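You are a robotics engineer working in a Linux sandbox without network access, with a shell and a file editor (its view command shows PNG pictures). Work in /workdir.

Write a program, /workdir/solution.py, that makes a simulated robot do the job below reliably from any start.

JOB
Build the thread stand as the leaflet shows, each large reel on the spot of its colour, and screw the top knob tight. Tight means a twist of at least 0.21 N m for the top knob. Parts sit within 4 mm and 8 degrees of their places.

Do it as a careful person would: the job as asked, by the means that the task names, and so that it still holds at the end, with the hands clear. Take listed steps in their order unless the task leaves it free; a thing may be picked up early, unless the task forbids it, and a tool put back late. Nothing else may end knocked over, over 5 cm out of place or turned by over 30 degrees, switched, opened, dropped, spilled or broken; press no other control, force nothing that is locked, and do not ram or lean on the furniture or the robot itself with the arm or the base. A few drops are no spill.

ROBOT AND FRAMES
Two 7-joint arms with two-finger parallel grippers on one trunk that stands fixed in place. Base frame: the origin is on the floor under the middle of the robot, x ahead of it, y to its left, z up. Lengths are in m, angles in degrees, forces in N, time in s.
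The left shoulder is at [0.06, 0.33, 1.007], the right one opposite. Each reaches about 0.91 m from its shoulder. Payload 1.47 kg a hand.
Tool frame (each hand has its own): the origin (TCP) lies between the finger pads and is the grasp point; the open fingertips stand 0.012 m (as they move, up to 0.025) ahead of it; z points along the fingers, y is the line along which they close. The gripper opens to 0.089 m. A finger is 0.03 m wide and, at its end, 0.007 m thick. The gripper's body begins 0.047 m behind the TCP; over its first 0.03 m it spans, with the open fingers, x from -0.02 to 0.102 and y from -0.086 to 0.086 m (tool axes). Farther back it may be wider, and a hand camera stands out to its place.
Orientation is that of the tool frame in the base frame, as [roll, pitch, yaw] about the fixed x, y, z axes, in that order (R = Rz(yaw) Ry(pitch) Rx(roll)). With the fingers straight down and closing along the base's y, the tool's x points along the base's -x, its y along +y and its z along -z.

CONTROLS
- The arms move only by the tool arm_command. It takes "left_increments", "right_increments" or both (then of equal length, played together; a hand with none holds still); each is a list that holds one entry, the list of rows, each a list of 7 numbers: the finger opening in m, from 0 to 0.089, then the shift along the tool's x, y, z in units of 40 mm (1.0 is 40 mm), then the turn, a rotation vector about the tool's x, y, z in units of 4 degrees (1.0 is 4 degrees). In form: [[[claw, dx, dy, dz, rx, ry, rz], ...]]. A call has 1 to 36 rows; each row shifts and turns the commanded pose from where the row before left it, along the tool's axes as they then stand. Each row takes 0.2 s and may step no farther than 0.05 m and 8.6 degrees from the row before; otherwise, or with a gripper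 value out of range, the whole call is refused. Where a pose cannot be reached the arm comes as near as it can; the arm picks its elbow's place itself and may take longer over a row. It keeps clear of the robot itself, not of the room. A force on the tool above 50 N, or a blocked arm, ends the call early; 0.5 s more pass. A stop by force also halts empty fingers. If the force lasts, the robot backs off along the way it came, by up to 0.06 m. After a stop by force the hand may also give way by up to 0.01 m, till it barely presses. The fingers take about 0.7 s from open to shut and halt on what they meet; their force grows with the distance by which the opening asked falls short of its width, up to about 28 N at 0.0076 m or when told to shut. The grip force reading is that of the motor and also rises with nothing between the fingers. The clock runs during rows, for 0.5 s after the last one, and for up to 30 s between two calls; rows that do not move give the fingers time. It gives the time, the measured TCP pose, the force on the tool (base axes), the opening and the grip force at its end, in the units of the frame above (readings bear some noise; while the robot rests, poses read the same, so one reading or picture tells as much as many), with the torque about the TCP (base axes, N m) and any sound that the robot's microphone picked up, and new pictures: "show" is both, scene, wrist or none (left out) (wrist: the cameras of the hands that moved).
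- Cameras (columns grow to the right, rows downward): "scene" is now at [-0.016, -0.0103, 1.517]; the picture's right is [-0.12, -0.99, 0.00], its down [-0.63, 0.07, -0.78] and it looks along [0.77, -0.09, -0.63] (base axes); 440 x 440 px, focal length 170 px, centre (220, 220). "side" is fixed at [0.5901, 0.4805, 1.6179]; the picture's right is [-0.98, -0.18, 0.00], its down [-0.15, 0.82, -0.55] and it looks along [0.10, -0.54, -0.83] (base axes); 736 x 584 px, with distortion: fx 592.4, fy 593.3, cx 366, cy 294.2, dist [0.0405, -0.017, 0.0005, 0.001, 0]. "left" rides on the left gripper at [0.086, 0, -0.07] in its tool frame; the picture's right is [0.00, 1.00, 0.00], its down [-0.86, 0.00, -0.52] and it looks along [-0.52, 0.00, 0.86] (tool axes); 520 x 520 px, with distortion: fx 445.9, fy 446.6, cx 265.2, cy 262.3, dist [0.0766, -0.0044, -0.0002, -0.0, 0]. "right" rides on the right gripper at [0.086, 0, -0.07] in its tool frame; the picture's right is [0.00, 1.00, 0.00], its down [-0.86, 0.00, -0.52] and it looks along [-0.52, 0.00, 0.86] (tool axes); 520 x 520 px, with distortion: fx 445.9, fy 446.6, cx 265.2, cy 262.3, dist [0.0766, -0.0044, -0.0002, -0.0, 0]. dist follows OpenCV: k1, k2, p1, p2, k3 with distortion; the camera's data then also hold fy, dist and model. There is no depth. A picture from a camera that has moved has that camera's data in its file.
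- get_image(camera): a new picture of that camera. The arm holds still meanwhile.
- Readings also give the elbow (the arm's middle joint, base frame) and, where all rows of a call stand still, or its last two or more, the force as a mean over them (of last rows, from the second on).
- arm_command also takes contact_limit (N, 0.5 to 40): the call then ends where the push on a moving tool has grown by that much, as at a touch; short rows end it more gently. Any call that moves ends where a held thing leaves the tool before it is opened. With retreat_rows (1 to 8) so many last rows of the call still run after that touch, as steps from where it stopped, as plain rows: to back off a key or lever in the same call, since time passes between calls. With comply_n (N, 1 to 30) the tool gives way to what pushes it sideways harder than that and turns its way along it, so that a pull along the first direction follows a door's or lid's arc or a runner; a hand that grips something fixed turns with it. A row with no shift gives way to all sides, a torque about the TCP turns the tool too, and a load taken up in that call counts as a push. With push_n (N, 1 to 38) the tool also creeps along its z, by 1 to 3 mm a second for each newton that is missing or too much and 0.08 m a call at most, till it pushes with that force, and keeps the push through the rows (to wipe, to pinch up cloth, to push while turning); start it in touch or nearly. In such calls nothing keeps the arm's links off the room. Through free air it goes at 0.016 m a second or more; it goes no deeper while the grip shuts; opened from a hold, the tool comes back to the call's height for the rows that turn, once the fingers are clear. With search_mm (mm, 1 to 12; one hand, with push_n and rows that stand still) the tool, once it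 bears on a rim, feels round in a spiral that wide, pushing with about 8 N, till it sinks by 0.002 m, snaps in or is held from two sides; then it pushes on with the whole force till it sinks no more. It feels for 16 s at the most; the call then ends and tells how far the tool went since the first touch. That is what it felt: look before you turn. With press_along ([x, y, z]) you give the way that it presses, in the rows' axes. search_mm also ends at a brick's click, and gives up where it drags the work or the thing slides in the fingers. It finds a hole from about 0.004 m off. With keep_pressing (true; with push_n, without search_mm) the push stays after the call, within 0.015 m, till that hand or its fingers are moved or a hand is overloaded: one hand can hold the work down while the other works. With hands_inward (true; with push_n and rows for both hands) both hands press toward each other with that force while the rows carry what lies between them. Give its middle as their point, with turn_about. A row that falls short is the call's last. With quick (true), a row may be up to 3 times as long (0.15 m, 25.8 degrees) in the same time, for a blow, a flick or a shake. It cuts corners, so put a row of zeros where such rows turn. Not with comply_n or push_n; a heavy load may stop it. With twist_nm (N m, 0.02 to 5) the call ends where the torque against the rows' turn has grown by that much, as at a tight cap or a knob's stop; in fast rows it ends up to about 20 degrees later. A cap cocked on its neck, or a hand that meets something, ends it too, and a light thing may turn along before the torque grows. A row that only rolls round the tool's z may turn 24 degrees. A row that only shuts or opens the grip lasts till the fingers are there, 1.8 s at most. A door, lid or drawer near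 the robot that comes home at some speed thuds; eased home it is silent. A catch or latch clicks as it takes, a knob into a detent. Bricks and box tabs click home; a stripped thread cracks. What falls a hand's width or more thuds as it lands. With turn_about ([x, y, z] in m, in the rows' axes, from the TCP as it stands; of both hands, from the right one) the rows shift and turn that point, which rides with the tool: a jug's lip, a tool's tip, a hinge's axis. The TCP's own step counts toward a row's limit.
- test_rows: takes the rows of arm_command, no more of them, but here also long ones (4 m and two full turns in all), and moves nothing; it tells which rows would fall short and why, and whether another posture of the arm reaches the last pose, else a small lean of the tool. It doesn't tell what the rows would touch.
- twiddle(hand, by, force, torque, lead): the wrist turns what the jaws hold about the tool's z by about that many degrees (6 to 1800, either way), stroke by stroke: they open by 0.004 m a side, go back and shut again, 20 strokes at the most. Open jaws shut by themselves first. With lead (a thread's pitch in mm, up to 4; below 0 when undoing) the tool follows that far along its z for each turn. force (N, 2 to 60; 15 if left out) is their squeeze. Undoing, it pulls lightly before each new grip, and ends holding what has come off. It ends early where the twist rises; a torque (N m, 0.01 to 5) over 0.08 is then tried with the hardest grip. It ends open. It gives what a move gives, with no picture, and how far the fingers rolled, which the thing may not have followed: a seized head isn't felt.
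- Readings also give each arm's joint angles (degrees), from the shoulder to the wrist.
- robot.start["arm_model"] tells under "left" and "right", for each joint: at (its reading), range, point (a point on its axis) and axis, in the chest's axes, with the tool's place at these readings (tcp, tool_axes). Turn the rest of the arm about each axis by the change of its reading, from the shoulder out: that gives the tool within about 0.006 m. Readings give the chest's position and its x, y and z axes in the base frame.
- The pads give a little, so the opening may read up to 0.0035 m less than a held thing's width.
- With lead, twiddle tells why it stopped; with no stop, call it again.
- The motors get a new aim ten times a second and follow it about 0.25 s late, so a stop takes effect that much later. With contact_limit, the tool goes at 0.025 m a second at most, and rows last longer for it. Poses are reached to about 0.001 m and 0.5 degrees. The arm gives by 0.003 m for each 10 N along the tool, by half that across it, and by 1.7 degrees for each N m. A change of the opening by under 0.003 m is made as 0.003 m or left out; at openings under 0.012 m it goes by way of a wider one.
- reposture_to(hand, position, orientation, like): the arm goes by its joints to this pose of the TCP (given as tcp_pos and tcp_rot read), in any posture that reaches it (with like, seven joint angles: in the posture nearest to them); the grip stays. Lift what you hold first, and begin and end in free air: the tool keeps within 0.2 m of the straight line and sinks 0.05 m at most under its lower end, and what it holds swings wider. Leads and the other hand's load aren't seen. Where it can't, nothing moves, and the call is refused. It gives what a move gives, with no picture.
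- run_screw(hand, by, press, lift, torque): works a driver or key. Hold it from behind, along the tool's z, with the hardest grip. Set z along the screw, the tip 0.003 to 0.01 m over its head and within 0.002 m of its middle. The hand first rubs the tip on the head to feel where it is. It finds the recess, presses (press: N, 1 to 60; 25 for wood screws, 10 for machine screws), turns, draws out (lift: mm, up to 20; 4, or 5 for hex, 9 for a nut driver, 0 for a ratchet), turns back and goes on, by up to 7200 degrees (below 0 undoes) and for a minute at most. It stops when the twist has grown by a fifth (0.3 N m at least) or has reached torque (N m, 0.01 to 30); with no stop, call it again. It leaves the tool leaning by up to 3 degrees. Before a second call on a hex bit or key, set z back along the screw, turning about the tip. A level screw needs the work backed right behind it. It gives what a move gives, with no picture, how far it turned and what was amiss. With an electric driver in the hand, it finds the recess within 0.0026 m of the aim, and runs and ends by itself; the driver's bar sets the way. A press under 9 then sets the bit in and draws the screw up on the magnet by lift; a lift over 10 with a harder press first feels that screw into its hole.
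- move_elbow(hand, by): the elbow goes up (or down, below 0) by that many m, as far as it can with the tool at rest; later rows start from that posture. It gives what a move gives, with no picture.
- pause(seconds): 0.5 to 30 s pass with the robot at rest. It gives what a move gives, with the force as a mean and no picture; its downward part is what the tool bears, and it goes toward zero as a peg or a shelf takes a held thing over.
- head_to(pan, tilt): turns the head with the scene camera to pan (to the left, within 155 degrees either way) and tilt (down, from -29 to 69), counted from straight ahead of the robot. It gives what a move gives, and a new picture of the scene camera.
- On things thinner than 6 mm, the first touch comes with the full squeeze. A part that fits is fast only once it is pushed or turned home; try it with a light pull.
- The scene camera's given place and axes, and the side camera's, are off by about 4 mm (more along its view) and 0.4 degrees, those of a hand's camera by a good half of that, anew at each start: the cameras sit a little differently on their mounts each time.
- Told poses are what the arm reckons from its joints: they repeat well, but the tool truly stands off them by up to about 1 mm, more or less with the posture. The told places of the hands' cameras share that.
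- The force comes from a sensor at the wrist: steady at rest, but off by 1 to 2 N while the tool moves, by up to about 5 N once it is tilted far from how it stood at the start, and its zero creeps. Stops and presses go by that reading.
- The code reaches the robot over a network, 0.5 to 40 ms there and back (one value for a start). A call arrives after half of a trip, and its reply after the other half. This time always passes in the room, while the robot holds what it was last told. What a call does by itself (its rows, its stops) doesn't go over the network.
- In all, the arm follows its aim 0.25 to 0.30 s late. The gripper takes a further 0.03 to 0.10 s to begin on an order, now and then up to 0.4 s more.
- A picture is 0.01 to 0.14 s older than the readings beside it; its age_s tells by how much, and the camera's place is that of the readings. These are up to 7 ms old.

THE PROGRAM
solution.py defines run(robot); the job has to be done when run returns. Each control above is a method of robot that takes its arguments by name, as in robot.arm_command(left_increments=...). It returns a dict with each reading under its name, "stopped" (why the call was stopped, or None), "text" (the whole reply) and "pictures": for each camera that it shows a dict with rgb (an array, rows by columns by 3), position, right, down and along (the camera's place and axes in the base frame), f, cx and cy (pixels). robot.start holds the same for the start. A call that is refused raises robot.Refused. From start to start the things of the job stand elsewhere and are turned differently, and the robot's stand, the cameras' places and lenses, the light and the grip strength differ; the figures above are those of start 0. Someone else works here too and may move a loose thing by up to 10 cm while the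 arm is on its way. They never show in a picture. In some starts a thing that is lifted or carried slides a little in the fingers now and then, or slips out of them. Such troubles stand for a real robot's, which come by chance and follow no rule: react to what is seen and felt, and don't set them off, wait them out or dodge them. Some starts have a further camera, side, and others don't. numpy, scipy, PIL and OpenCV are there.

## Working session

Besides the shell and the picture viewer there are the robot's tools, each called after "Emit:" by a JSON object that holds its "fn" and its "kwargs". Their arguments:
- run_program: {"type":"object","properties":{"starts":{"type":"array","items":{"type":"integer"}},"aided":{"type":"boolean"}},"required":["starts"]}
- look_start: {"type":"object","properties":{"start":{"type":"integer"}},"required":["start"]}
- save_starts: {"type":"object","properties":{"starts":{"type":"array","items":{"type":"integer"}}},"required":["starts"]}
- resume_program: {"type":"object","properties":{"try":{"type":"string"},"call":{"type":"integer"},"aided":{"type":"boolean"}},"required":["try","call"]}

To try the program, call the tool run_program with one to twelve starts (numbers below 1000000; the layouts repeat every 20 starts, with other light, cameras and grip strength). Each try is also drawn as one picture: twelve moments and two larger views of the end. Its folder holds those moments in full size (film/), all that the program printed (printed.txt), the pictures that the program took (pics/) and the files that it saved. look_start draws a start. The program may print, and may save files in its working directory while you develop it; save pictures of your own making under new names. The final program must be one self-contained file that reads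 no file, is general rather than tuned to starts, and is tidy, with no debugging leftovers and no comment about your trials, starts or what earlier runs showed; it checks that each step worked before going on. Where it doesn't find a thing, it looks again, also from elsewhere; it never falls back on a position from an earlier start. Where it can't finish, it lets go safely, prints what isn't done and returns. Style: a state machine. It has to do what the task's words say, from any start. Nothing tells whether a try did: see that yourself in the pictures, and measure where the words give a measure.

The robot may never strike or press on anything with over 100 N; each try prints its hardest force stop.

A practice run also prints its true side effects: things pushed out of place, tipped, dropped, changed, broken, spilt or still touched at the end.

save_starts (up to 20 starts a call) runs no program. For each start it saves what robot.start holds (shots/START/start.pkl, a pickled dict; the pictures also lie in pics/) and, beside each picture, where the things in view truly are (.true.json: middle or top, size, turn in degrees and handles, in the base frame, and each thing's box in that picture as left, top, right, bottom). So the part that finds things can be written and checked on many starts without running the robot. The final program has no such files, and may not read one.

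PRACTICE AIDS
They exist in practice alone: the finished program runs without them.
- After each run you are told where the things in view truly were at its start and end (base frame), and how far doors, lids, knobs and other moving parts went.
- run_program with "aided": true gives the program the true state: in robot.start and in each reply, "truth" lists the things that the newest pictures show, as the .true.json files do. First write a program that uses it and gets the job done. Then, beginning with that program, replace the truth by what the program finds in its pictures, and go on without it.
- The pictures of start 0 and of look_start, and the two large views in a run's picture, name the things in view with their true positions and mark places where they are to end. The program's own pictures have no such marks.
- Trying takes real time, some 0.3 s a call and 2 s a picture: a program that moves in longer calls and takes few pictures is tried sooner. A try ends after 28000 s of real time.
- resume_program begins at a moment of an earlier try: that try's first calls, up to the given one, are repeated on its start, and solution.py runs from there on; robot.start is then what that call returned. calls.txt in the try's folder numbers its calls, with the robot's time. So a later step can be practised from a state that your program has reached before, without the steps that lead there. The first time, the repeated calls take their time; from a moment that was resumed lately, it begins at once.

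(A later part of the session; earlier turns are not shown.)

```bash
cd /workdir; cat src/c_arms.py src/d_scene.py
```

```text
# ---------------------------------------------------------------- the arms
# A stance of a hand is (x, y, z, heading, tilt): the fingers close level and point tilt degrees out from
# straight down toward the heading, with the camera on that side.

WIDE_OPEN = 89 * MM
CAMERA_PLACE, CAMERA_TILT = np.array([86, 0, -70]) * MM, 31
FULL_STRETCH = 0.640


class Setback(Exception):
    """A step that did not work and can be tried again."""


class OutOfReach(Setback):
    """A stance that the arm cannot take after all."""


def tool_axes(stances):
    heading, tilt = np.radians(stances[..., 3]), np.radians(stances[..., 4:])
    ahead = np.stack([np.cos(heading), np.sin(heading), 0 * heading], -1)
    return np.stack([ahead * np.cos(tilt) + UP * np.sin(tilt), np.cross(ahead, UP),
                     ahead * np.sin(tilt) - UP * np.cos(tilt)], -1)


def tool_pose(stance):
    return Pose(stance[:3], tool_axes(stance))


def raised(stance, by):
    return stance + np.multiply.outer(by, (0, 0, 1, 0, 0))


def hand_balls(gap):
    """Balls (x, y, z, radius) in the tool's frame that together hold the hand, its camera and the wrist."""
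    tip, half = fingertip(gap) / MM, gap / 2 / MM
    side = [(x, half + 3.5, tip - 3.5, 4) for x in (-11.5, 0, 11.5)]
    side += [(x, half + 7, tip - back, 7.5) for x in (-8, 8) for back in (17, 28, 38)]
    side += [(0, half + 20, tip - 50, 12), (0, half + 32, tip - 62, 12), (0, min(half + 40, 76), tip - 76, 12)]
    side += [(x, y, -60, 14) for x in (-8, 8) for y in (10, 30)]
    side += [(0, 50, -85, 15), (0, 25, -78, 29), (0, 15, -105, 37), (0, 15, -135, 37), (-51, 8, -92, 12), (-51, 8, -113, 12)]
    middle = [(91, 0, -83, 21), (70, 0, -102, 16), (50, 0, -114, 16)] + [(0, 0, z, 42) for z in range(-170, -290, -35)]
    return np.r_[side, np.array(side) * (1, -1, 1, 1), middle] * MM


class Arm:
    """One arm: it keeps track of the commanded pose and of what the fingers hold."""

    def __init__(self, robot, side):
        self.robot, self.side, self.reading = robot, side, robot.start
        self.outward = 1 if side == 'left' else -1
        self.shoulder = np.add(self.reading['chest position'], (0.06, 0.33 * self.outward, 0))
        self.rest = np.array([0.45, 0.45 * self.outward, 1.1, 0, CAMERA_TILT])
        self.opening, self.mount_errors = WIDE_OPEN, []
        self.held = self.grip = None
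        self.aim, self.stance = self.pose, np.zeros(5)

    @property
    def pose(self):
        turned_by = Rotation.from_euler('xyz', self.reading[f'{self.side}_tcp_rot'], degrees=True)
        return Pose(np.array(self.reading[f'{self.side}_tcp_pos']), turned_by.as_matrix())

    @property
    def gap(self):
        return self.reading[f'{self.side}_finger_gap']

    @property
    def has_slipped(self):
        return self.gap < 0.6 * self.held.shape.grip

    @property
    def resting(self):
        return length(self.stance[:3] - self.rest[:3]) < 0.03

    def stance_of(self, pose):
        heading = self.stance[3] + wrap(bearing(pose.R[:, 1]) + 90 - self.stance[3])
        return np.r_[pose.p, heading, bearing((-pose.R[2, 2], pose.R[2, 0]))]

    def wrist(self, stances):
        """The middle of the wrist, turned as near to the shoulder as it can be."""
        along = tool_axes(stances)[..., 2]
        behind = stances[..., :3] - 0.247 * along
        inward = self.shoulder - behind
        return behind + 0.076 * unit(inward - (inward * along).sum(-1, keepdims=True) * along)

    def stretch(self, stances):
        return np.linalg.norm(self.wrist(stances) - self.shoulder, axis=-1)

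    def take_note(self, reply, aim=None):
        """Keeps a reply; without an aim, the commanded pose is the measured one."""
        self.reading = reply
        self.aim = aim or self.pose
        self.stance = self.stance_of(self.aim)
        if self.held:
            self.held.pose = self.pose @ self.grip
            if self.has_slipped:
                raise Setback(f'the {self.held.kind} slipped out of the {self.side} hand')

    def command(self, poses, **options):
        """Plays one row for each pose; returns why the call was stopped, if it was."""
        steps = [a.inverse() @ b for a, b in zip([self.aim, *poses], poses)]
        rows = [[float(n) for n in (self.opening, *step.p / 0.04, *Rotation.from_matrix(step.R).as_rotvec(degrees=True) / 4)]
                for step in steps]
        increments = {f'{self.side}_increments': [rows]}
        if not options and length(poses[-1].p - self.aim.p) > 0.03:
            if 'fall short' in self.robot.test_rows(**increments)['text']:
                raise OutOfReach(f'the {self.side} arm cannot go that way')
        reply = self.robot.arm_command(**increments, **options)
        self.take_note(reply, None if reply['stopped'] or options.keys() - {'contact_limit'} else poses[-1])
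        return reply['stopped']

    def follow(self, path, step=30 * MM, **options):
        """Goes through these stances; returns why it stopped early, if it did."""
        poses = []
        for a, b in zip([self.stance, *path], path):
            count = int(max(length((b - a)[:3]) / step, length((b - a)[3:]) / 7.5) + 0.999) or 1
            poses += [tool_pose(stance) for stance in np.linspace(a, b, count + 1)[1:]]
        for first in range(0, len(poses), 36):
            stopped = self.command(poses[first:first + 36], **options)
            if stopped:
                return stopped
        return None

    def move(self, path, step=30 * MM):
        """Goes through these stances in free air, and makes sure that it has arrived."""
        for _ in range(2):
            if self.follow([*path, path[-1]], step):
                raise Setback(f'the {self.side} hand met something on its way')
            if length(self.pose.p - self.aim.p) < 2.5 * MM and angle_between(self.pose.axis, self.aim.axis) < 1.2:
                return
            self.take_note(self.reading)
            path = path[-1:]
        raise OutOfReach(f'the {self.side} hand did not arrive')

    def nudge(self, stance, within):
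        """Makes the measured stance this one, nearby."""
        for _ in range(3):
            off = stance - self.stance_of(self.pose)
            if length(off[:2]) < within and abs(off[2]) < 1.5 * MM and length(off[3:]) < 0.4:
                return
            self.move([self.stance + off], 10 * MM)

    def descend(self, by, force=4):
        """Goes straight down until it touches something."""
        return self.follow([raised(self.stance, -by)], 5 * MM, contact_limit=force)

    def feel_in(self, radius, force):
        """Presses down and feels round in a spiral until what it holds sinks."""
        down = [float(n) for n in -self.aim.R[2]]
        self.command([self.aim] * 2, push_n=force, search_mm=radius / MM, press_along=down)

    def set_fingers(self, opening):
        self.opening = min(opening, WIDE_OPEN)
        self.command([self.aim] * 2)

    def hold(self, thing):
        self.held, self.grip = thing, self.pose.inverse() @ thing.pose

    def let_go(self):
        self.held = None
        self.set_fingers(self.gap + 12 * MM)

    def reposture(self, stance):
        """Goes by the joints to this stance, with the elbow up and the wrist near the middle of its range."""
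        angles = Rotation.from_matrix(tool_axes(stance)).as_euler('xyz', degrees=True)
        reply = self.robot.reposture_to(hand=self.side, position=stance[:3].tolist(), orientation=angles.tolist(),
                                        like=[0, 0, 0, 100, 0, 50, 0])
        self.stance = stance
        self.take_note(reply)

    def look(self):
        """A new view.  The first few with the fingers wide open also tell how the camera sits on its mount."""
        picture = self.robot.get_image(camera=self.side)['pictures'][self.side]
        if self.gap > WIDE_OPEN - 0.6 * MM and len(self.mount_errors) < 3:
            error = View(picture, self.pose, self.gap, np.zeros(3)).mount_error()
            self.mount_errors += [] if error is None else [error]
        return View(picture, self.pose, self.gap, np.median(self.mount_errors or [np.zeros(3)], axis=0))


# ---------------------------------------------------------------- what is where

@dataclass(eq=False)
class Seat:
    """A place on the stand: the part that belongs there, the part that carries it, and where on that."""
    name: str
    kind: str
    carrier: str
    at: np.ndarray
    tip: float

    @property
    def on_post(self):
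        return not self.at[:2].any()


COLUMN_TOP = BASE_TOP + SHAPES['column'].height
HUB_TOP = COLUMN_TOP + SHAPES['tier'].height
CUSHION_TOP = HUB_TOP + SHAPES['cushion'].height
LEAFLET = [
    [Seat(f'{colour} reel', colour, 'base', np.r_[at, BASE_TOP], BASE_PEG_TOP) for colour, at in SPOTS.items()],
    [Seat('column', 'column', 'base', UP * BASE_TOP, STUD_TOP)],
    [Seat('upper tier', 'tier', 'base', UP * COLUMN_TOP, STUD_TOP)],
    [Seat(f'small reel {i + 1}', 'small', 'tier', np.r_[at, TIER_TOP], TIER_PEG_TOP) for i, at in enumerate(TIER_PEGS)],
    [Seat('pincushion', 'cushion', 'base', UP * HUB_TOP, STUD_TOP)],
    [Seat('top knob', 'knob', 'base', UP * CUSHION_TOP, STUD_TOP)],
]


class Scene:
    """The parts as they were last seen."""

    def __init__(self):
        self.things, self.level, self.outline = [], None, np.zeros((0, 2), np.float32)
        self.last_seen = {}

    def one(self, kind):
        return next((thing for thing in self.things if thing.kind == kind), None)

    def others(self, *things):
        return [other for other in self.things if other not in things]

    @property
    def base(self):
        return self.one('base')

    @property
    def stand(self):
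        return [thing for thing in self.things if thing.seat or thing.kind == 'base']

    @property
    def loose(self):
        return self.others(*self.stand)

    @property
    def missing(self):
        kinds = list(KIT)
        for thing in self.others(self.base):
            kinds.remove(thing.kind)
        return kinds

    def open_seats(self):
        """The seats still to be filled, for each step of the leaflet that is not done."""
        taken = [thing.seat for thing in self.things]
        return [seats for seats in ([seat for seat in step if seat not in taken] for step in LEAFLET) if seats]

    def seat_pose(self, seat):
        return self.one(seat.carrier).pose @ Pose(seat.at)

    def add(self, things):
        """Notes new things; those that stand on the board show how far it goes at least."""
        self.things += things
        for thing in things:
            if thing.tilt < 10 and abs(thing.pose.p[2] - self.level) < 4 * MM:
                foot = thing.pose.p[:2] + polar(thing.shape.radius, np.arange(0, 360, 30))
                self.outline = cv2.convexHull(np.r_[self.outline, foot].astype(np.float32))[:, 0]

    def forget(self, thing):
        self.things.remove(thing)
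        self.last_seen[thing.kind] = thing.middle

    def inland(self, xy):
        """How far this place lies inside the part of the board that is known to be there."""
        return cv2.pointPolygonTest(self.outline, (float(xy[0]), float(xy[1])), True)

    def room(self, xy, things):
        """How far these places are from the nearest of these things."""
        pillars = np.concatenate([thing.pillars() for thing in things] + [[(9, 9, 0, 0)]])
        return (np.linalg.norm(xy[..., None, :] - pillars[:, :2], axis=-1) - pillars[:, 3]).min(-1)

    def move_stand(self, old, new):
        """Shifts and turns the whole stand on the board as one of its parts went from the old pose to the new."""
        R = turn('z', new.yaw - old.yaw)
        change = Pose(np.r_[new.p[:2], old.p[2]] - R @ old.p, R)
        for thing in self.stand:
            thing.pose = change @ thing.pose

    def track_stand(self, view, reach=6 * MM, yaw=4):
        """Measures the stand anew; True if it shows, False if it should but doesn't, None if it is out of view."""
        mark = next((thing for thing in self.stand if thing.kind == 'tier'), self.base)
        old = mark.pose
        if len(view.edges(mark, self.others(mark), 4)[0].points) < 60:
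            return None
        self.move_stand(old, view.slide(mark, self.others(mark), reach, yaw))
        fit = view.fit(mark, self.others(mark), 3 * MM, (1.5 * MM, 0.2, 3))
        shows = fit.score > 0.5 and fit.support > 35
        self.move_stand(mark.pose, fit.pose if shows else old)
        return shows

    def track_stud(self, view):
        """Measures the stand by the bright top of its stud; returns whether that shows."""
        base = self.base
        fit = view.fit(Thing('stud', base.pose), self.others(base), 5 * MM, (0.5 * MM, 0.05, 0.05))
        if fit.score > 0.8:
            self.move_stand(base.pose, fit.pose)
        return fit.score > 0.8

    def track_loose(self, view, held=None):
        """Measures the loose things in view anew, and forgets those that are no longer where they were."""
        for thing in self.loose:
            if thing is held or not view.inside(view.project(thing.middle)):
                continue
            if angle_between(view.eye - thing.middle, UP) > 50:
                continue
            fit = view.fit(thing, self.others(thing), 6 * MM, (0.3 * MM, 0.2, 5))
            if fit.in_view > 0.5 and fit.score > 0.55:
                thing.pose = fit.pose
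            elif fit.in_view > 0.7 and fit.score < 0.4:
                self.forget(thing)

    def discover(self, view, thorough):
        """Adds the missing parts that the view shows; if thorough, also those that have fallen."""
        finder, centre = Finder(view), self.base.pose.p[:2]
        self.add(finder.find(self.missing, [self.level], Finder.UPRIGHT, self.things, (MM, 0.3, 5)))
        if not thorough:
            return
        shelves = [(self.level, np.inf), (self.level - 10 * MM, np.inf), (self.level + BASE_TOP, BASE_RADIUS)]
        shelves += [(thing.pose.p[2] + TIER_TOP, thing.shape.radius) for thing in self.stand if thing.kind == 'tier']
        for level, radius in shelves:
            for postures in (Finder.LYING, Finder.UPRIGHT + Finder.INVERTED):
                self.things += finder.find(self.missing, [level], postures, self.things, (3 * MM, 3, 10),
                                           lambda xy: length(xy - centre) < radius)
```

```bash
cd /workdir; cat src/e_plan.py
```

```text
# ---------------------------------------------------------------- planning
# A pitch is the angle between a held part's axis and the line of the fingers.  At SIGHT_PITCH the camera
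# looks straight down the bore.

SIGHT_PITCH = 47
PITCHES = np.array([wrap(pitch + quarter) for quarter in (0, 90, 180, 270) for pitch in (0, 20, 35, SIGHT_PITCH, 57, 70)])
LEAST_TILT, MOST_TILT = -45, 60
HEADINGS = np.arange(-150.0, 151, 15)
PLAY, HOVER, STANDOFF = 12 * MM, 12 * MM, 45 * MM
REGRASP_COST, COST_PER_METRE = 6, 10


def anchor(shape, pitch, shallow):
    """Where in the tool's frame the middle of a part's foot is to lie.  The fingers take the end that is nearer
    to the hand; a shallow grip keeps them off the board beside a lying part."""
    sin, cos = np.sin(np.radians(pitch)), np.cos(np.radians(pitch))
    axis, across = np.array([sin, 0, -cos]), np.array([cos, 0, sin])
    corners = np.array([(x, 0, fingertip(shape.grip)) for x in (-15 * MM, 15 * MM)])
    if cos > -0.01:
        along = (corners @ axis).min() + shape.depth - shape.height
    else:
        along = (corners @ axis).max() - shape.depth
    aside = 10 * MM * abs(sin)
    if shallow:
        aside = max(aside, (corners @ across * np.sign(sin)).max() - shape.grip / 2 + 3 * MM)
    return along * axis + aside * np.sign(sin) * across


def stances_at(thing, headings, pitch, foot):
    """The stances with these headings in which thing has this pitch and its foot at this place in the hand."""
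    axis = thing.pose.axis
    lean = np.degrees(np.arctan2(polar(1, headings) @ axis[:2], axis[2]))
    stances = np.c_[np.zeros((len(headings), 3)), headings, wrap(pitch - lean)]
    stances[:, :3] = thing.pose.p - tool_axes(stances) @ foot
    return stances


def pitch_of(grip):
    return bearing((-grip.axis[2], grip.axis[0]))


@dataclass
class Move:
    """One errand of one arm: the part, the pitch to take it at, and the pose or the seat that it is to have."""
    arm: Arm
    thing: Thing
    pitch: float
    goal: Thing
    heading: float = 0.0
    stance: np.ndarray = field(default_factory=lambda: np.zeros(5))


class Planner:
    """Chooses grasps and routes; it sees the things as upright pillars and the hand as balls."""

    def __init__(self, scene, arms):
        self.scene, self.arms, self.barred = scene, arms, []

    def floor(self, arm, stances, balls, things, margin, level=None):
        """For each stance, the least height of the TCP at which the balls and the forearm are clear."""
        wrist = arm.wrist(stances)[:, None]
        forearm = wrist + unit(arm.shoulder - wrist) * np.arange(0, 0.25, 0.06)[:, None]
        centres = np.concatenate([stances[:, None, :3] + balls[:, :3] @ tool_axes(stances).transpose(0, 2, 1), forearm], 1)
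        radii = np.r_[balls[:, 3], np.full(forearm.shape[1], 48 * MM)]
        least = np.tile((level or self.scene.level) + radii, (len(stances), 1))
        for x, y, top, radius in (pillar for thing in things for pillar in thing):
            apart = np.maximum(np.hypot(centres[..., 0] - x, centres[..., 1] - y) - radius - margin, 0)
            least = np.where(apart < radii, np.maximum(least, top + np.sqrt(np.abs(radii ** 2 - apart ** 2))), least)
        return stances[:, 2] + (least - centres[..., 2]).max(1)

    def rate(self, arm, site, stances, without, lift):
        """The cost of each stance for taking or leaving the part at site; infinite where it can't be had."""
        shape = site.shape
        stretch = np.maximum(arm.stretch(stances), arm.stretch(raised(stances, lift)))
        cost = (np.maximum(stretch - 0.59, 0) / 0.04) ** 2 + np.abs(stances[:, 3] - bearing(site.middle - arm.shoulder)) / 120
        cost[(stretch > FULL_STRETCH) | (stances[:, 4] < LEAST_TILT) | (stances[:, 4] > MOST_TILT)] = np.inf
        for other, stance in self.barred:
            cost[(other is arm) & (np.abs(stances - stance) < (0.02, 0.02, 0.06, 20, 8)).all(1)] = np.inf
        own = [pillar for pillar in site.pillars() if site.tilt < 10 and
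               (length(pillar[:2] - site.pose.p[:2]) > 20 * MM or pillar[3] > shape.grip)]
        pillars = [own] + [thing.pillars() for thing in self.scene.others(*without)
                           if length((thing.middle - site.middle)[:2]) < 0.4]
        balls = np.unique(np.r_[hand_balls(shape.grip), hand_balls(shape.grip + PLAY)], axis=0)
        level = min(self.scene.level, site.middle[2] - shape.radius * (site.tilt > 45) - shape.middle[2] * (site.tilt <= 45))
        clear = np.flatnonzero(np.isfinite(cost))
        for margin, penalty in ((1.5 * MM, np.inf), (5 * MM, 1.5), (10 * MM, 0.5)):
            free = self.floor(arm, stances[clear], balls, pillars, margin, level) < stances[clear, 2] - MM
            cost[clear[~free]] += penalty
            clear = clear[free]
        return cost

    @staticmethod
    def headings(site):
        if 45 < site.tilt < 135:
            return wrap(bearing(site.pose.axis) + np.array([0, 180.0]))
        if site.kind == 'base':
            return wrap(site.pose.yaw + np.arange(0, 360.0, 90))
        return HEADINGS

    def lift(self, site):
        """How far above site the hand has to get with the part."""
        if site.seat:
            return self.scene.one(site.seat.carrier).pose.p[2] + site.seat.tip + HOVER - site.pose.p[2]
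        return STANDOFF

    def holds(self, site, *without):
        """The cost of the best stance at site, and its heading, for each arm and pitch."""
        headings = self.headings(site)
        stances = np.concatenate([stances_at(site, headings, pitch, anchor(site.shape, pitch, site.tilt > 20))
                                  for pitch in PITCHES])
        cost = np.array([self.rate(arm, site, stances, without, self.lift(site)) for arm in self.arms])
        cost = cost.reshape(len(self.arms), len(PITCHES), len(headings))
        if site.seat:
            cost += np.abs(PITCHES - SIGHT_PITCH)[:, None] / (5 if site.seat.on_post else 25) * (site.kind != 'knob')
            cost[:, (PITCHES != 0) & (site.kind == 'knob')] = np.inf
        return cost.min(2), headings[cost.argmin(2)]

    def spots(self, thing):
        """Free places on the board for thing, the nearest first."""
        scene = self.scene
        low, high = scene.outline.min(0), scene.outline.max(0)
        grid = np.stack(np.meshgrid(*(np.arange(a, b, 20 * MM) for a, b in zip(low, high))), -1).reshape(-1, 2)
        grid = grid[scene.room(grid, scene.others(thing)) > thing.shape.bound + 15 * MM]
        grid = [xy for xy in grid if scene.inland(xy) > 0.6 * thing.shape.radius]
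        return sorted(grid, key=lambda xy: length(xy - thing.middle[:2]))

    def next_move(self, thing, goal):
        """The first move that takes thing toward goal: straight there if one grip serves, else by way of the board."""
        start, heading = self.holds(thing, thing)
        end = self.holds(goal, thing)[0]
        sites, total = [goal], (start + end)[None]
        if thing.tilt > 20 or not np.isfinite(total).any():
            spots = self.spots(thing)
            sites = [Thing.resting(thing.kind, xy, self.scene.level, np.eye(3)) for xy in spots[:60] + spots[60::3]]
            sites += [Thing.resting(thing.kind, xy, self.scene.level, turn('z', yaw) @ turn('y', 90))
                      for xy in spots[:12:3] + spots[12::12] for yaw in range(0, 360, 30) if thing.tilt > 20]
            if not sites:
                return None
            costs = np.array([self.holds(site, thing)[0] for site in sites])
            away = np.array([[length((site.middle - other.middle)[:2]) for other in (thing, goal)] for site in sites])
            to_go = (costs + end).min((1, 2)) + np.array([0 if site.tilt < 20 else np.inf for site in sites])
            to_go += COST_PER_METRE * away[:, 1] / 2
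            for _ in range(3):
                onward = (costs + to_go[:, None, None]).min(0)
                to_go = np.minimum(to_go, (costs + onward).min((1, 2)) + REGRASP_COST)
            total = start + costs + (to_go + COST_PER_METRE * away[:, 0])[:, None, None]
        if not np.isfinite(total).any():
            return None
        site, arm, pitch = np.unravel_index(total.argmin(), total.shape)
        return Move(self.arms[arm], thing, PITCHES[pitch], sites[site], heading[arm, pitch])

    def seating_move(self, seats):
        """The next move for these seats: the nearest part first, to the farthest seat that takes it."""
        scene = self.scene
        parts = sorted((thing for thing in scene.loose if thing.kind in [seat.kind for seat in seats]),
                       key=lambda thing: length((thing.middle - scene.base.pose.p)[:2]))
        for thing in parts:
            goals = [Thing(seat.kind, scene.seat_pose(seat), seat) for seat in seats if seat.kind == thing.kind]
            for goal in sorted(goals, key=lambda goal: -length(goal.pose.p[:2])):
                move = self.next_move(thing, goal)
                if move:
                    return move
        crowded = np.array([parts[0].middle[:2], scene.base.pose.p[:2]])
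        return self.clearing_move([thing for thing in scene.others(parts[0], *scene.stand)
                                   if scene.room(crowded[0], [thing]) < 0.08], crowded)

    def clearing_move(self, things, places):
        """A move that takes one of these things away from these places."""
        for thing in things:
            spots = [xy for xy in self.spots(thing)
                     if np.linalg.norm(places - xy, axis=1).min() > BASE_RADIUS + thing.shape.radius + 30 * MM]
            for xy in spots[:30:5]:
                move = self.next_move(thing, Thing.resting(thing.kind, xy, self.scene.level, np.eye(3)))
                if move:
                    return move
        return None

    def drawing_move(self):
        """The move that slides the stand to where its knob is in reach, or one that clears the way for that."""
        scene = self.scene
        place, in_the_way = self.stand_place()
        if place is None:
            return None
        if in_the_way:
            return self.clearing_move(in_the_way, np.linspace(scene.base.pose.p[:2], place, 5))
        handle = max((thing for thing in scene.stand if thing is scene.base or thing.seat.on_post),
                     key=lambda thing: thing.pose.p[2])
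        goal = Thing(handle.kind, handle.pose.shifted(np.r_[place - scene.base.pose.p[:2], 0]))
        cost, heading = self.holds(handle, handle)
        cost = cost + self.holds(goal, *scene.stand)[0] + np.abs(PITCHES - SIGHT_PITCH) / 25
        arm, pitch = np.unravel_index(cost.argmin(), cost.shape)
        return Move(self.arms[arm], handle, PITCHES[pitch], goal, heading[arm, pitch]) if np.isfinite(cost).any() else None

    def putting_back(self, arm):
        """A move that stands what the arm holds on a free spot nearby."""
        for xy in self.spots(arm.held)[:40]:
            goal = Thing.resting(arm.held.kind, xy, self.scene.level, np.eye(3))
            if self.placing_stance(arm, goal) is not None:
                return Move(arm, arm.held, pitch_of(arm.grip), goal)
        return None

    def placing_stance(self, arm, goal):
        """The best stance for leaving at goal what the arm holds, as it lies in the fingers now."""
        held, headings = arm.held, self.headings(goal)
        if goal.seat and held.shape.period:
            headings = wrap(arm.stance_of(arm.pose)[3] + goal.pose.yaw - held.pose.yaw + np.arange(0, 360, 90))
        stances = stances_at(goal, headings, pitch_of(arm.grip), arm.grip.p)
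        cost = self.rate(arm, goal, stances, [held], self.lift(goal)) + np.abs(headings - arm.stance[3]) / 400
        return stances[cost.argmin()] if np.isfinite(cost).any() else None

    def screwing_stretch(self, centres):
        """How far the nearer arm has to stretch to screw the knob onto a stand at each of these places."""
        height = self.scene.level + STUD_TOP + 2 * HOVER + SHAPES['knob'].height
        stances = np.c_[centres, np.tile((height, 0, 0), (len(centres), 1))]
        return np.min([arm.stretch(stances) for arm in self.arms], axis=0)

    def stand_place(self):
        """Where to draw the stand so that the knob is in reach, and the loose things that are in the way there."""
        scene, here = self.scene, self.scene.base.pose.p[:2]
        steps = np.arange(-0.3, 0.3, 5 * MM)
        places = here + np.stack(np.meshgrid(steps, steps), -1).reshape(-1, 2)
        places = places[self.screwing_stretch(places) < FULL_STRETCH - 15 * MM]
        places = np.array([xy for xy in places if scene.inland(xy) > 0.55 * BASE_RADIUS]).reshape(-1, 2)
        if not len(places):
            return None, []
        way = np.linspace(here, places, 8)[1:]
        room = np.array([scene.room(way, [thing]).min(0) for thing in scene.loose] + [np.ones(len(places))]) - BASE_RADIUS
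        cost = (100 * (room < 8 * MM).sum(0) + np.maximum(0.04 - room.min(0), 0) / 0.02
                + self.screwing_stretch(places) / 0.03 + np.linalg.norm(places - here, axis=1) / 0.1)
        best = cost.argmin()
        return places[best], [thing for thing, gap in zip(scene.loose, room[:, best]) if gap < 8 * MM]

    def lookout(self, point, distance, headings=HEADINGS, tilts=(CAMERA_TILT, 40, 50, 60), arms=None):
        """An arm and a stance in which its camera looks at point from this far, if there is one."""
        stances = np.array([(0, 0, 0, heading, tilt) for heading in headings for tilt in tilts], float)
        axes = tool_axes(stances)
        sight = axes @ (turn('y', -CAMERA_TILT) @ UP)
        stances[:, :3] = point - distance * sight - axes @ CAMERA_PLACE
        options = []
        for arm in arms or self.arms:
            free = arm.stretch(stances) < FULL_STRETCH - 5 * MM
            if self.scene.level:
                pillars = [thing.pillars() for thing in self.scene.things]
                free &= self.floor(arm, stances, hand_balls(WIDE_OPEN), pillars, 20 * MM) < stances[:, 2] - 20 * MM
            cost = (np.abs(stances[:, 4] - tilts[0]) / 20 + np.abs(stances[:, 3] - bearing(point - arm.shoulder)) / 60
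                    + arm.stretch(stances) / 0.2 + 0.5 * arm.resting)
            options += [(c, arm, stance) for c, stance in zip(cost[free], stances[free])]
        return min(options, key=lambda option: option[0], default=(0, None, None))[1:]

    def part_floor(self, arm, stances, pillars):
        """For each stance, the least height of the TCP at which the held part is clear."""
        shape, axes = arm.held.shape, tool_axes(stances)
        ends = stances[:, None, :3] + arm.grip.carry([(0, 0, 0), shape.middle, UP * shape.top]) @ axes.transpose(0, 2, 1)
        bottom = ends[..., 2].min(1) - shape.radius * np.linalg.norm((axes @ arm.grip.axis)[:, :2], axis=1)
        apart = np.linalg.norm(ends[:, :, None, :2] - pillars[:, :2], axis=-1).min(1) - pillars[:, 3] - shape.radius
        return stances[:, 2] - bottom + np.where(apart < 8 * MM, pillars[:, 2], self.scene.level).max(1)

    def route(self, arm, end, to_stand=False):
        """Stances that lead to end.  An empty hand keeps high; a part is carried low, and over free board."""
        scene, start = self.scene, arm.stance
        pillars = [thing.pillars() for thing in scene.others(arm.held)]
        balls = hand_balls(arm.gap if arm.held else max(arm.gap, arm.opening))
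        aside = np.r_[polar(1, bearing(end - start) + 90), 0, 0, 0]
        bends = itertools.product(((0.5, 0.5), (0.1, 0.1), (0.9, 0.9), (0.1, 0.9)), (-0.12, -0.08, -0.04, 0.04, 0.08, 0.12))
        options = []
        for shares, swerve in [((0.5, 0.5), 0), *bends]:
            knots = np.array([start, *(start + share * (end - start) + swerve * aside for share in shares), end])
            gone = np.r_[0, np.cumsum(np.linalg.norm(np.diff(knots[:, :2], axis=0), axis=1) + 1e-6)]
            count = int(max(gone[-1] / (18 * MM if arm.held else 29 * MM), length((end - start)[3:]) / 7.4)) + 2
            path = np.linspace(start, end, count)
            path[:, :2] = np.transpose([np.interp(np.linspace(0, gone[-1], count), gone, k) for k in knots.T[:2]])
            if arm.held:
                least = np.maximum(self.floor(arm, path, balls, pillars, 8 * MM) + 5 * MM,
                                   self.part_floor(arm, path, np.concatenate(pillars)) + 10 * MM)
                near = np.linalg.norm(path[:, :2] - scene.base.pose.p[:2], axis=1) < BASE_RADIUS
                least = np.maximum(least, end[2] * (near & to_stand))
            elif scene.level:
                least = np.maximum(self.floor(arm, path, balls, pillars, 20 * MM) + 20 * MM, path[:, 2])
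                least = np.maximum(least, (scene.level + 0.125) * (gone[-1] > 0.05))
            else:
                least = path[:, 2].copy()
            least = np.maximum(least, np.maximum(np.r_[least[1:], end[2]], np.r_[start[2], least[:-1]]))
            path[:, 2] = np.minimum(np.maximum.accumulate(least), np.maximum.accumulate(least[::-1])[::-1])
            if arm.stretch(path).max() < max(FULL_STRETCH + 3 * MM, arm.stretch(start) + MM):
                if not arm.held:
                    return [path[0], *path, end]
                risk = np.mean([(z - scene.level) / 0.03 + 8 * (scene.inland((x, y)) < 0) for x, y, z in path[:, :3]])
                options.append((gone[-1] * (1 + risk), [path[0], *path, end]))
        if not options:
            raise OutOfReach(f'the {arm.side} arm has no way there')
        return min(options, key=lambda option: option[0])[1]
```

```bash
cd /workdir; cat src/f_job.py
```

```text
# ---------------------------------------------------------------- the job

LOOKOUTS = [(0.75, 0), (0.7, 0.25), (0.7, -0.25), (0.6, 0.13), (0.6, -0.13), (0.6, 0.4), (0.6, -0.4),
            (0.88, 0.17), (0.88, -0.17), (0.8, 0.45), (0.8, -0.45), (0.45, 0.25), (0.45, -0.25)]
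SURVEY_HEIGHT, SURVEY_DISTANCE = 1.2, 0.45
THREAD_PITCH, TIGHTENING_TWIST = 1.0, 0.33
MOST_SETBACKS, MOST_MOVES = 20, 50


class Job:
    """The state machine.  Each state is a method that does one step, checks it, and returns the next state."""

    def __init__(self, robot):
        self.robot, self.scene = robot, Scene()
        self.arms = [Arm(robot, 'left'), Arm(robot, 'right')]
        self.planner = Planner(self.scene, self.arms)
        self.move, self.moves, self.setbacks, self.surveys = None, 0, 0, 0
        self.stand_in_doubt = False

    def run(self):
        state = self.prepare
        while state:
            try:
                state = state()
            except (Setback, self.robot.Refused) as trouble:
                print(f'Setback: {trouble}')
                self.setbacks += 1
                if isinstance(trouble, OutOfReach) and self.move:
                    self.planner.barred.append((self.move.arm, self.move.stance))
                state = self.recover if self.setbacks < MOST_SETBACKS else self.finish

    # what several states need

    def park(self, arm):
        if not arm.resting:
            arm.move(self.planner.route(arm, arm.rest))

    def travel(self, arm, stance, opening):
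        for other in self.arms:
            if other is not arm:
                self.park(other)
        if opening > arm.opening:
            self.rise(arm)
        arm.opening = min(opening, WIDE_OPEN)
        arm.move(self.planner.route(arm, stance))

    def rise(self, arm):
        """Takes the hand straight up, clear of the things round it."""
        if self.scene.level:
            pillars = [thing.pillars() for thing in self.scene.others(arm.held)]
            least = self.planner.floor(arm, arm.stance[None], hand_balls(WIDE_OPEN), pillars, 10 * MM)[0] + 15 * MM
            if least > arm.stance[2]:
                arm.move([raised(arm.stance, least - arm.stance[2])])

    def look_at(self, point, distance, **choice):
        arm, stance = self.planner.lookout(point, distance, **choice)
        if not arm:
            return None
        self.travel(arm, stance, WIDE_OPEN)
        return arm.look()

    def look_down(self, xy):
        return self.look_at(np.r_[xy, self.scene.level or SURVEY_HEIGHT - SURVEY_DISTANCE], SURVEY_DISTANCE)

    def keep_track(self, view, but=None):
        """Notes what a picture shows of the stand and the loose things; returns whether the stand shows."""
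        shows = self.scene.track_stand(view)
        self.scene.track_loose(view, but)
        return shows

    def grasp_stance(self):
        move = self.move
        foot = anchor(move.thing.shape, move.pitch, move.thing.tilt > 20)
        heading = min(self.planner.headings(move.thing), key=lambda h: abs(wrap(h - move.heading)))
        move.stance = stances_at(move.thing, np.array([heading]), move.pitch, foot)[0]
        return move.stance

    def placing_stance(self):
        """The stance, near the present heading, in which the held part has its goal's pose."""
        arm, goal = self.move.arm, self.move.goal
        heading = arm.stance_of(arm.pose)[3]
        if goal.seat and goal.shape.period:
            heading += wrap(goal.pose.yaw - arm.held.pose.yaw, goal.shape.period)
        return stances_at(goal, np.array([heading]), pitch_of(arm.grip), arm.grip.p)[0]

    def measure_grip(self, view):
        """Measures how the part lies in the fingers, where it may have slid or swung."""
        arm, thing = self.move.arm, self.move.thing
        others, pad = self.scene.others(thing), arm.pose.carry(UP * 10 * MM)
        fit = view.fit(thing, others, 3 * MM, (3 * MM, 2, 4))
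        if fit.score < 0.75:
            fits = [fit]
            for pitch, sunk in itertools.product((0, -7, 7, -15, 15), (0, 6 * MM, 12 * MM)):
                swung = Pose(pad, Rotation.from_rotvec(pitch * arm.pose.R[:, 1], degrees=True).as_matrix())
                guess = Thing(thing.kind, (swung @ thing.pose.shifted(-pad)).shifted(-sunk * UP))
                fits.append(view.fit(guess, others, 6 * MM, (4 * MM, 4, 4)))
            fit = max(fits, key=lambda f: f.evidence * (1.2 if f is fits[0] else 1))
        if fit.score > 0.45:
            thing.pose = fit.pose
            arm.hold(thing)

    # getting ready

    def prepare(self):
        """Turns both hands so that their cameras face the work."""
        for arm in self.arms * 2:
            if not arm.resting:
                try:
                    arm.reposture(arm.rest)
                except self.robot.Refused:
                    continue
        if not all(arm.resting for arm in self.arms):
            print('The arms cannot get ready.')
            return self.finish
        return self.find_base

    def find_base(self):
        """Finds the base, and by its size in the picture the height of the board."""
        scene = self.scene
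        for xy in LOOKOUTS:
            view = self.look_down(xy)
            found = view and Finder(view).find(['base'], np.arange(0.6, 0.93, 0.008), Finder.UPRIGHT, [], (0.02, 0.2, 5))
            view = found and self.look_at(found[0].pose.p, 0.4)
            fit = view and view.fit(found[0], [], 8 * MM, (0.02, 0.1, 5))
            if fit and fit.score > 0.6:
                scene.level = fit.pose.p[2]
                scene.add([Thing('base', Pose(fit.pose.p, turn('z', fit.pose.yaw)))])
                return self.survey
        print('The base is nowhere to be seen.')
        return self.finish

    def find_stand(self):
        """Finds the stand again after it was moved."""
        for offset in [(0, 0), *polar(0.08, np.arange(0, 360, 90))]:
            view = self.look_down(self.scene.base.pose.p[:2] + offset)
            if view and any(self.scene.track_stand(view, reach, yaw) for reach, yaw in ((0.01, 4), (0.13, 30))):
                self.keep_track(view)
                self.stand_in_doubt = False
                return self.choose
        print('The stand is nowhere to be seen.')
        return self.finish

    def survey(self):
        """Looks for the missing parts, first where they were last seen and then all over the board."""
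        scene = self.scene
        near = [scene.last_seen[kind][:2] for kind in scene.missing if kind in scene.last_seen]
        places = sorted(LOOKOUTS, key=lambda xy: length(xy - near[0])) if near else LOOKOUTS
        for count, xy in enumerate(near + places):
            close = count < len(near) and self.look_at(np.r_[xy, scene.level], 0.33)
            view = close or self.look_down(xy)
            if view:
                if self.keep_track(view) is False:
                    scene.track_stand(view, 0.13, 30)
                scene.discover(view, thorough=bool(near) or count > 3 or self.surveys > 0)
            if not scene.missing:
                self.surveys = 0
                return self.examine
        self.surveys += 1
        if self.surveys < 2:
            return self.survey
        print('Not found: ' + ', '.join(scene.missing))
        return self.finish

    def examine(self):
        """Looks closely at one end of each part that lies on its side, to tell its top from its bottom."""
        scene = self.scene
        for thing in scene.loose:
            if 20 < thing.tilt < 160:
                view = self.look_at(thing.middle, 0.2, headings=self.planner.headings(thing), tilts=(60, 0, 55, 10))
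                fit = view and view.fit(thing, scene.others(thing), 10 * MM, (3 * MM, 8, 10))
                if fit and fit.score > 0.5:
                    thing.pose = fit.pose
                    if view.is_flipped(thing, scene.others(thing)):
                        thing.pose = thing.flipped().pose
        return self.choose

    # choosing

    def choose(self):
        """Decides on the next move: to draw the stand into reach, or to fill a seat of the leaflet's next step."""
        scene, planner = self.scene, self.planner
        self.move = None
        if self.stand_in_doubt:
            return self.find_stand
        if scene.missing:
            return self.survey
        if not scene.open_seats():
            return self.inspect
        self.moves += 1
        if planner.screwing_stretch(scene.base.pose.p[None, :2])[0] > FULL_STRETCH - 5 * MM:
            self.move = planner.drawing_move()
        else:
            self.move = planner.seating_move(scene.open_seats()[0])
        if not self.move or self.moves > MOST_MOVES:
            print('No way to go on was found.')
            return self.finish
        return self.approach

    # one move

    def approach(self):
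        """Stops just short of the part and makes sure that it is still there, and which way up."""
        scene, arm, thing = self.scene, self.move.arm, self.move.thing
        self.travel(arm, raised(self.grasp_stance(), STANDOFF), thing.shape.grip + PLAY)
        view = arm.look()
        shows = self.keep_track(view, but=thing)
        if thing in scene.stand:
            self.stand_in_doubt = not shows
            return self.grasp if shows else self.choose
        fit = view.fit(thing, scene.others(thing), 6 * MM, (3 * MM, 0.3 if thing.tilt < 3 else 4, 5))
        if fit.score < 0.5:
            scene.forget(thing)
            return self.choose
        thing.pose = fit.pose
        if thing.tilt < 20 and thing.shape.paint and view.is_flipped(thing, scene.others(thing)):
            thing.pose = thing.flipped().pose
            return self.choose
        return self.grasp

    def grasp(self):
        arm, thing = self.move.arm, self.move.thing
        stance = self.grasp_stance()
        arm.nudge(raised(stance, STANDOFF), 1.2 * MM)
        if arm.descend(STANDOFF) and arm.pose.p[2] > stance[2] + 3 * MM:
            raise Setback(f'the fingers met something above the {thing.kind}')
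        arm.set_fingers(0)
        if not -6 * MM < arm.gap - thing.shape.grip < 4 * MM:
            raise Setback(f'the fingers did not get the {thing.kind}')
        if thing in self.scene.stand:
            return self.draw
        aside = arm.pose.R[:, 1]
        thing.pose = thing.pose.shifted(aside * (aside @ (arm.pose.p - thing.middle)))
        arm.hold(thing)
        return self.carry

    def draw(self):
        """Slides the stand over the board."""
        arm, base, goal = self.move.arm, self.scene.base, self.move.goal
        start = arm.pose.p
        try:
            arm.move([arm.stance + np.r_[(goal.pose.p - self.move.thing.pose.p)[:2], 0, 0, 0]], 10 * MM)
        finally:
            self.scene.move_stand(base.pose, base.pose.shifted(arm.pose.p - start))
            self.stand_in_doubt = True
        arm.let_go()
        return self.choose

    def carry(self):
        move, planner = self.move, self.planner
        stance = planner.placing_stance(move.arm, move.goal)
        if stance is None:
            raise Setback(f'there is no room to put down the {move.thing.kind}')
        move.stance = stance
        hover = raised(stance, planner.lift(move.goal) if move.goal.seat else HOVER)
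        move.arm.move(planner.route(move.arm, hover, to_stand=bool(move.goal.seat)))
        return self.align

    def align(self):
        """Measures the held part and its seat in one picture and brings the one over the other."""
        scene, arm, goal = self.scene, self.move.arm, self.move.goal
        for _ in range(4):
            view = arm.look()
            self.measure_grip(view)
            if goal.seat:
                shows = scene.track_stand(view)
                if goal.seat.on_post and goal.kind != 'knob':
                    shows = scene.track_stud(view) or shows
                if not shows:
                    self.stand_in_doubt = True
                    raise Setback('the stand is not where it was')
                goal.pose = scene.seat_pose(goal.seat)
            hover = raised(self.placing_stance(), self.planner.lift(goal) if goal.seat else HOVER)
            off = hover - arm.stance_of(arm.pose)
            arm.nudge(hover, 0.3 * MM if goal.seat else 2 * MM)
            if length(off[:2]) < 3 * MM and length(off[3:]) < 2:
                return self.lower
        raise Setback(f'the {goal.kind} cannot be brought over its place')

    def lower(self):
        """Lowers the part by touch until it bears on its seat, feeling for the hole if it stops short."""
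        arm, goal = self.move.arm, self.move.goal
        seated = self.placing_stance()[2]
        for _ in range(4):
            arm.descend(arm.stance[2] - seated + 4 * MM)
            short = arm.pose.p[2] - seated
            if goal.seat and goal.kind == 'knob':
                return self.screw
            if short < 2.5 * MM or (not goal.seat and short < 6 * MM):
                return self.release
            if goal.seat:
                arm.feel_in(2 * MM if goal.seat.on_post else 4 * MM, 6)
        raise Setback(f'the {goal.kind} does not go down to its place')

    def screw(self):
        arm = self.move.arm
        arm.held = None
        for _ in range(6):
            reply = self.robot.twiddle(hand=arm.side, by=1080, lead=THREAD_PITCH, torque=TIGHTENING_TWIST)
            arm.opening = reply[f'{arm.side}_finger_gap']
            arm.take_note(reply)
            if reply['stopped']:
                break
        return self.release

    def release(self):
        """Lets go, draws back, and checks that the part sits where it should."""
        scene, arm, thing, goal = self.scene, self.move.arm, self.move.thing, self.move.goal
        arm.let_go()
        thing.pose = goal.pose
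        arm.move([raised(arm.stance, STANDOFF)])
        view = arm.look()
        thing.seat = goal.seat
        self.keep_track(view, but=thing)
        fit = view.fit(thing, scene.others(thing), 5 * MM, (10 * MM, 1, 4))
        if fit.score < 0.45:
            scene.forget(thing)
        elif goal.seat and length(fit.pose.p - thing.pose.p) < 4 * MM and angle_between(fit.pose.axis, UP) < 5:
            thing.pose = Pose(np.r_[fit.pose.p[:2], thing.pose.p[2]], turn('z', fit.pose.yaw))
            print(f'The {goal.seat.name} is in place.')
        else:
            thing.pose, thing.seat = fit.pose, None
        return self.choose

    # troubles and the end

    def recover(self):
        """After a setback: puts back what is still held, frees the hand, and forgets what is no longer sure."""
        scene, move = self.scene, self.move
        self.move = None
        for arm in self.arms:
            if arm.held and not arm.has_slipped:
                self.move = self.planner.putting_back(arm)
                if self.move:
                    return self.carry
                self.put_down(arm)
            elif arm.held or arm.opening < arm.gap + 2 * MM:
                arm.let_go()
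            if move and move.arm is arm:
                if move.thing in scene.loose:
                    scene.forget(move.thing)
                arm.move([raised(arm.stance, 20 * MM)])
        return self.choose if scene.base else self.find_base

    def put_down(self, arm):
        arm.descend(arm.stance[2] - self.scene.level)
        arm.let_go()

    def inspect(self):
        """Looks the finished stand over."""
        scene = self.scene
        view = self.look_at(scene.base.pose.carry(UP * COLUMN_TOP), 0.3)
        if view:
            scene.track_stand(view)
            for thing in scene.others(scene.base):
                fit = view.fit(thing, scene.others(thing), 3 * MM, (2 * MM, 0.5, 4))
                if fit.in_view > 0.6 and fit.score < 0.3:
                    print(f'The {thing.seat.name} no longer shows in its place.')
        return self.finish

    def finish(self):
        """Lets go of everything, takes the hands clear and tells what is not done."""
        for arm in self.arms:
            try:
                if arm.held and not arm.has_slipped:
                    self.put_down(arm)
                elif arm.held or arm.opening < arm.gap:
                    arm.let_go()
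                self.park(arm)
            except (Setback, self.robot.Refused) as trouble:
                print(f'The {arm.side} arm stays where it is: {trouble}')
        undone = [seat.name for step in self.scene.open_seats() for seat in step]
        print('Not done: ' + ', '.join(undone) if undone else 'The stand is built and its knob is tight.')


def run(robot):
    Job(robot).run()
```

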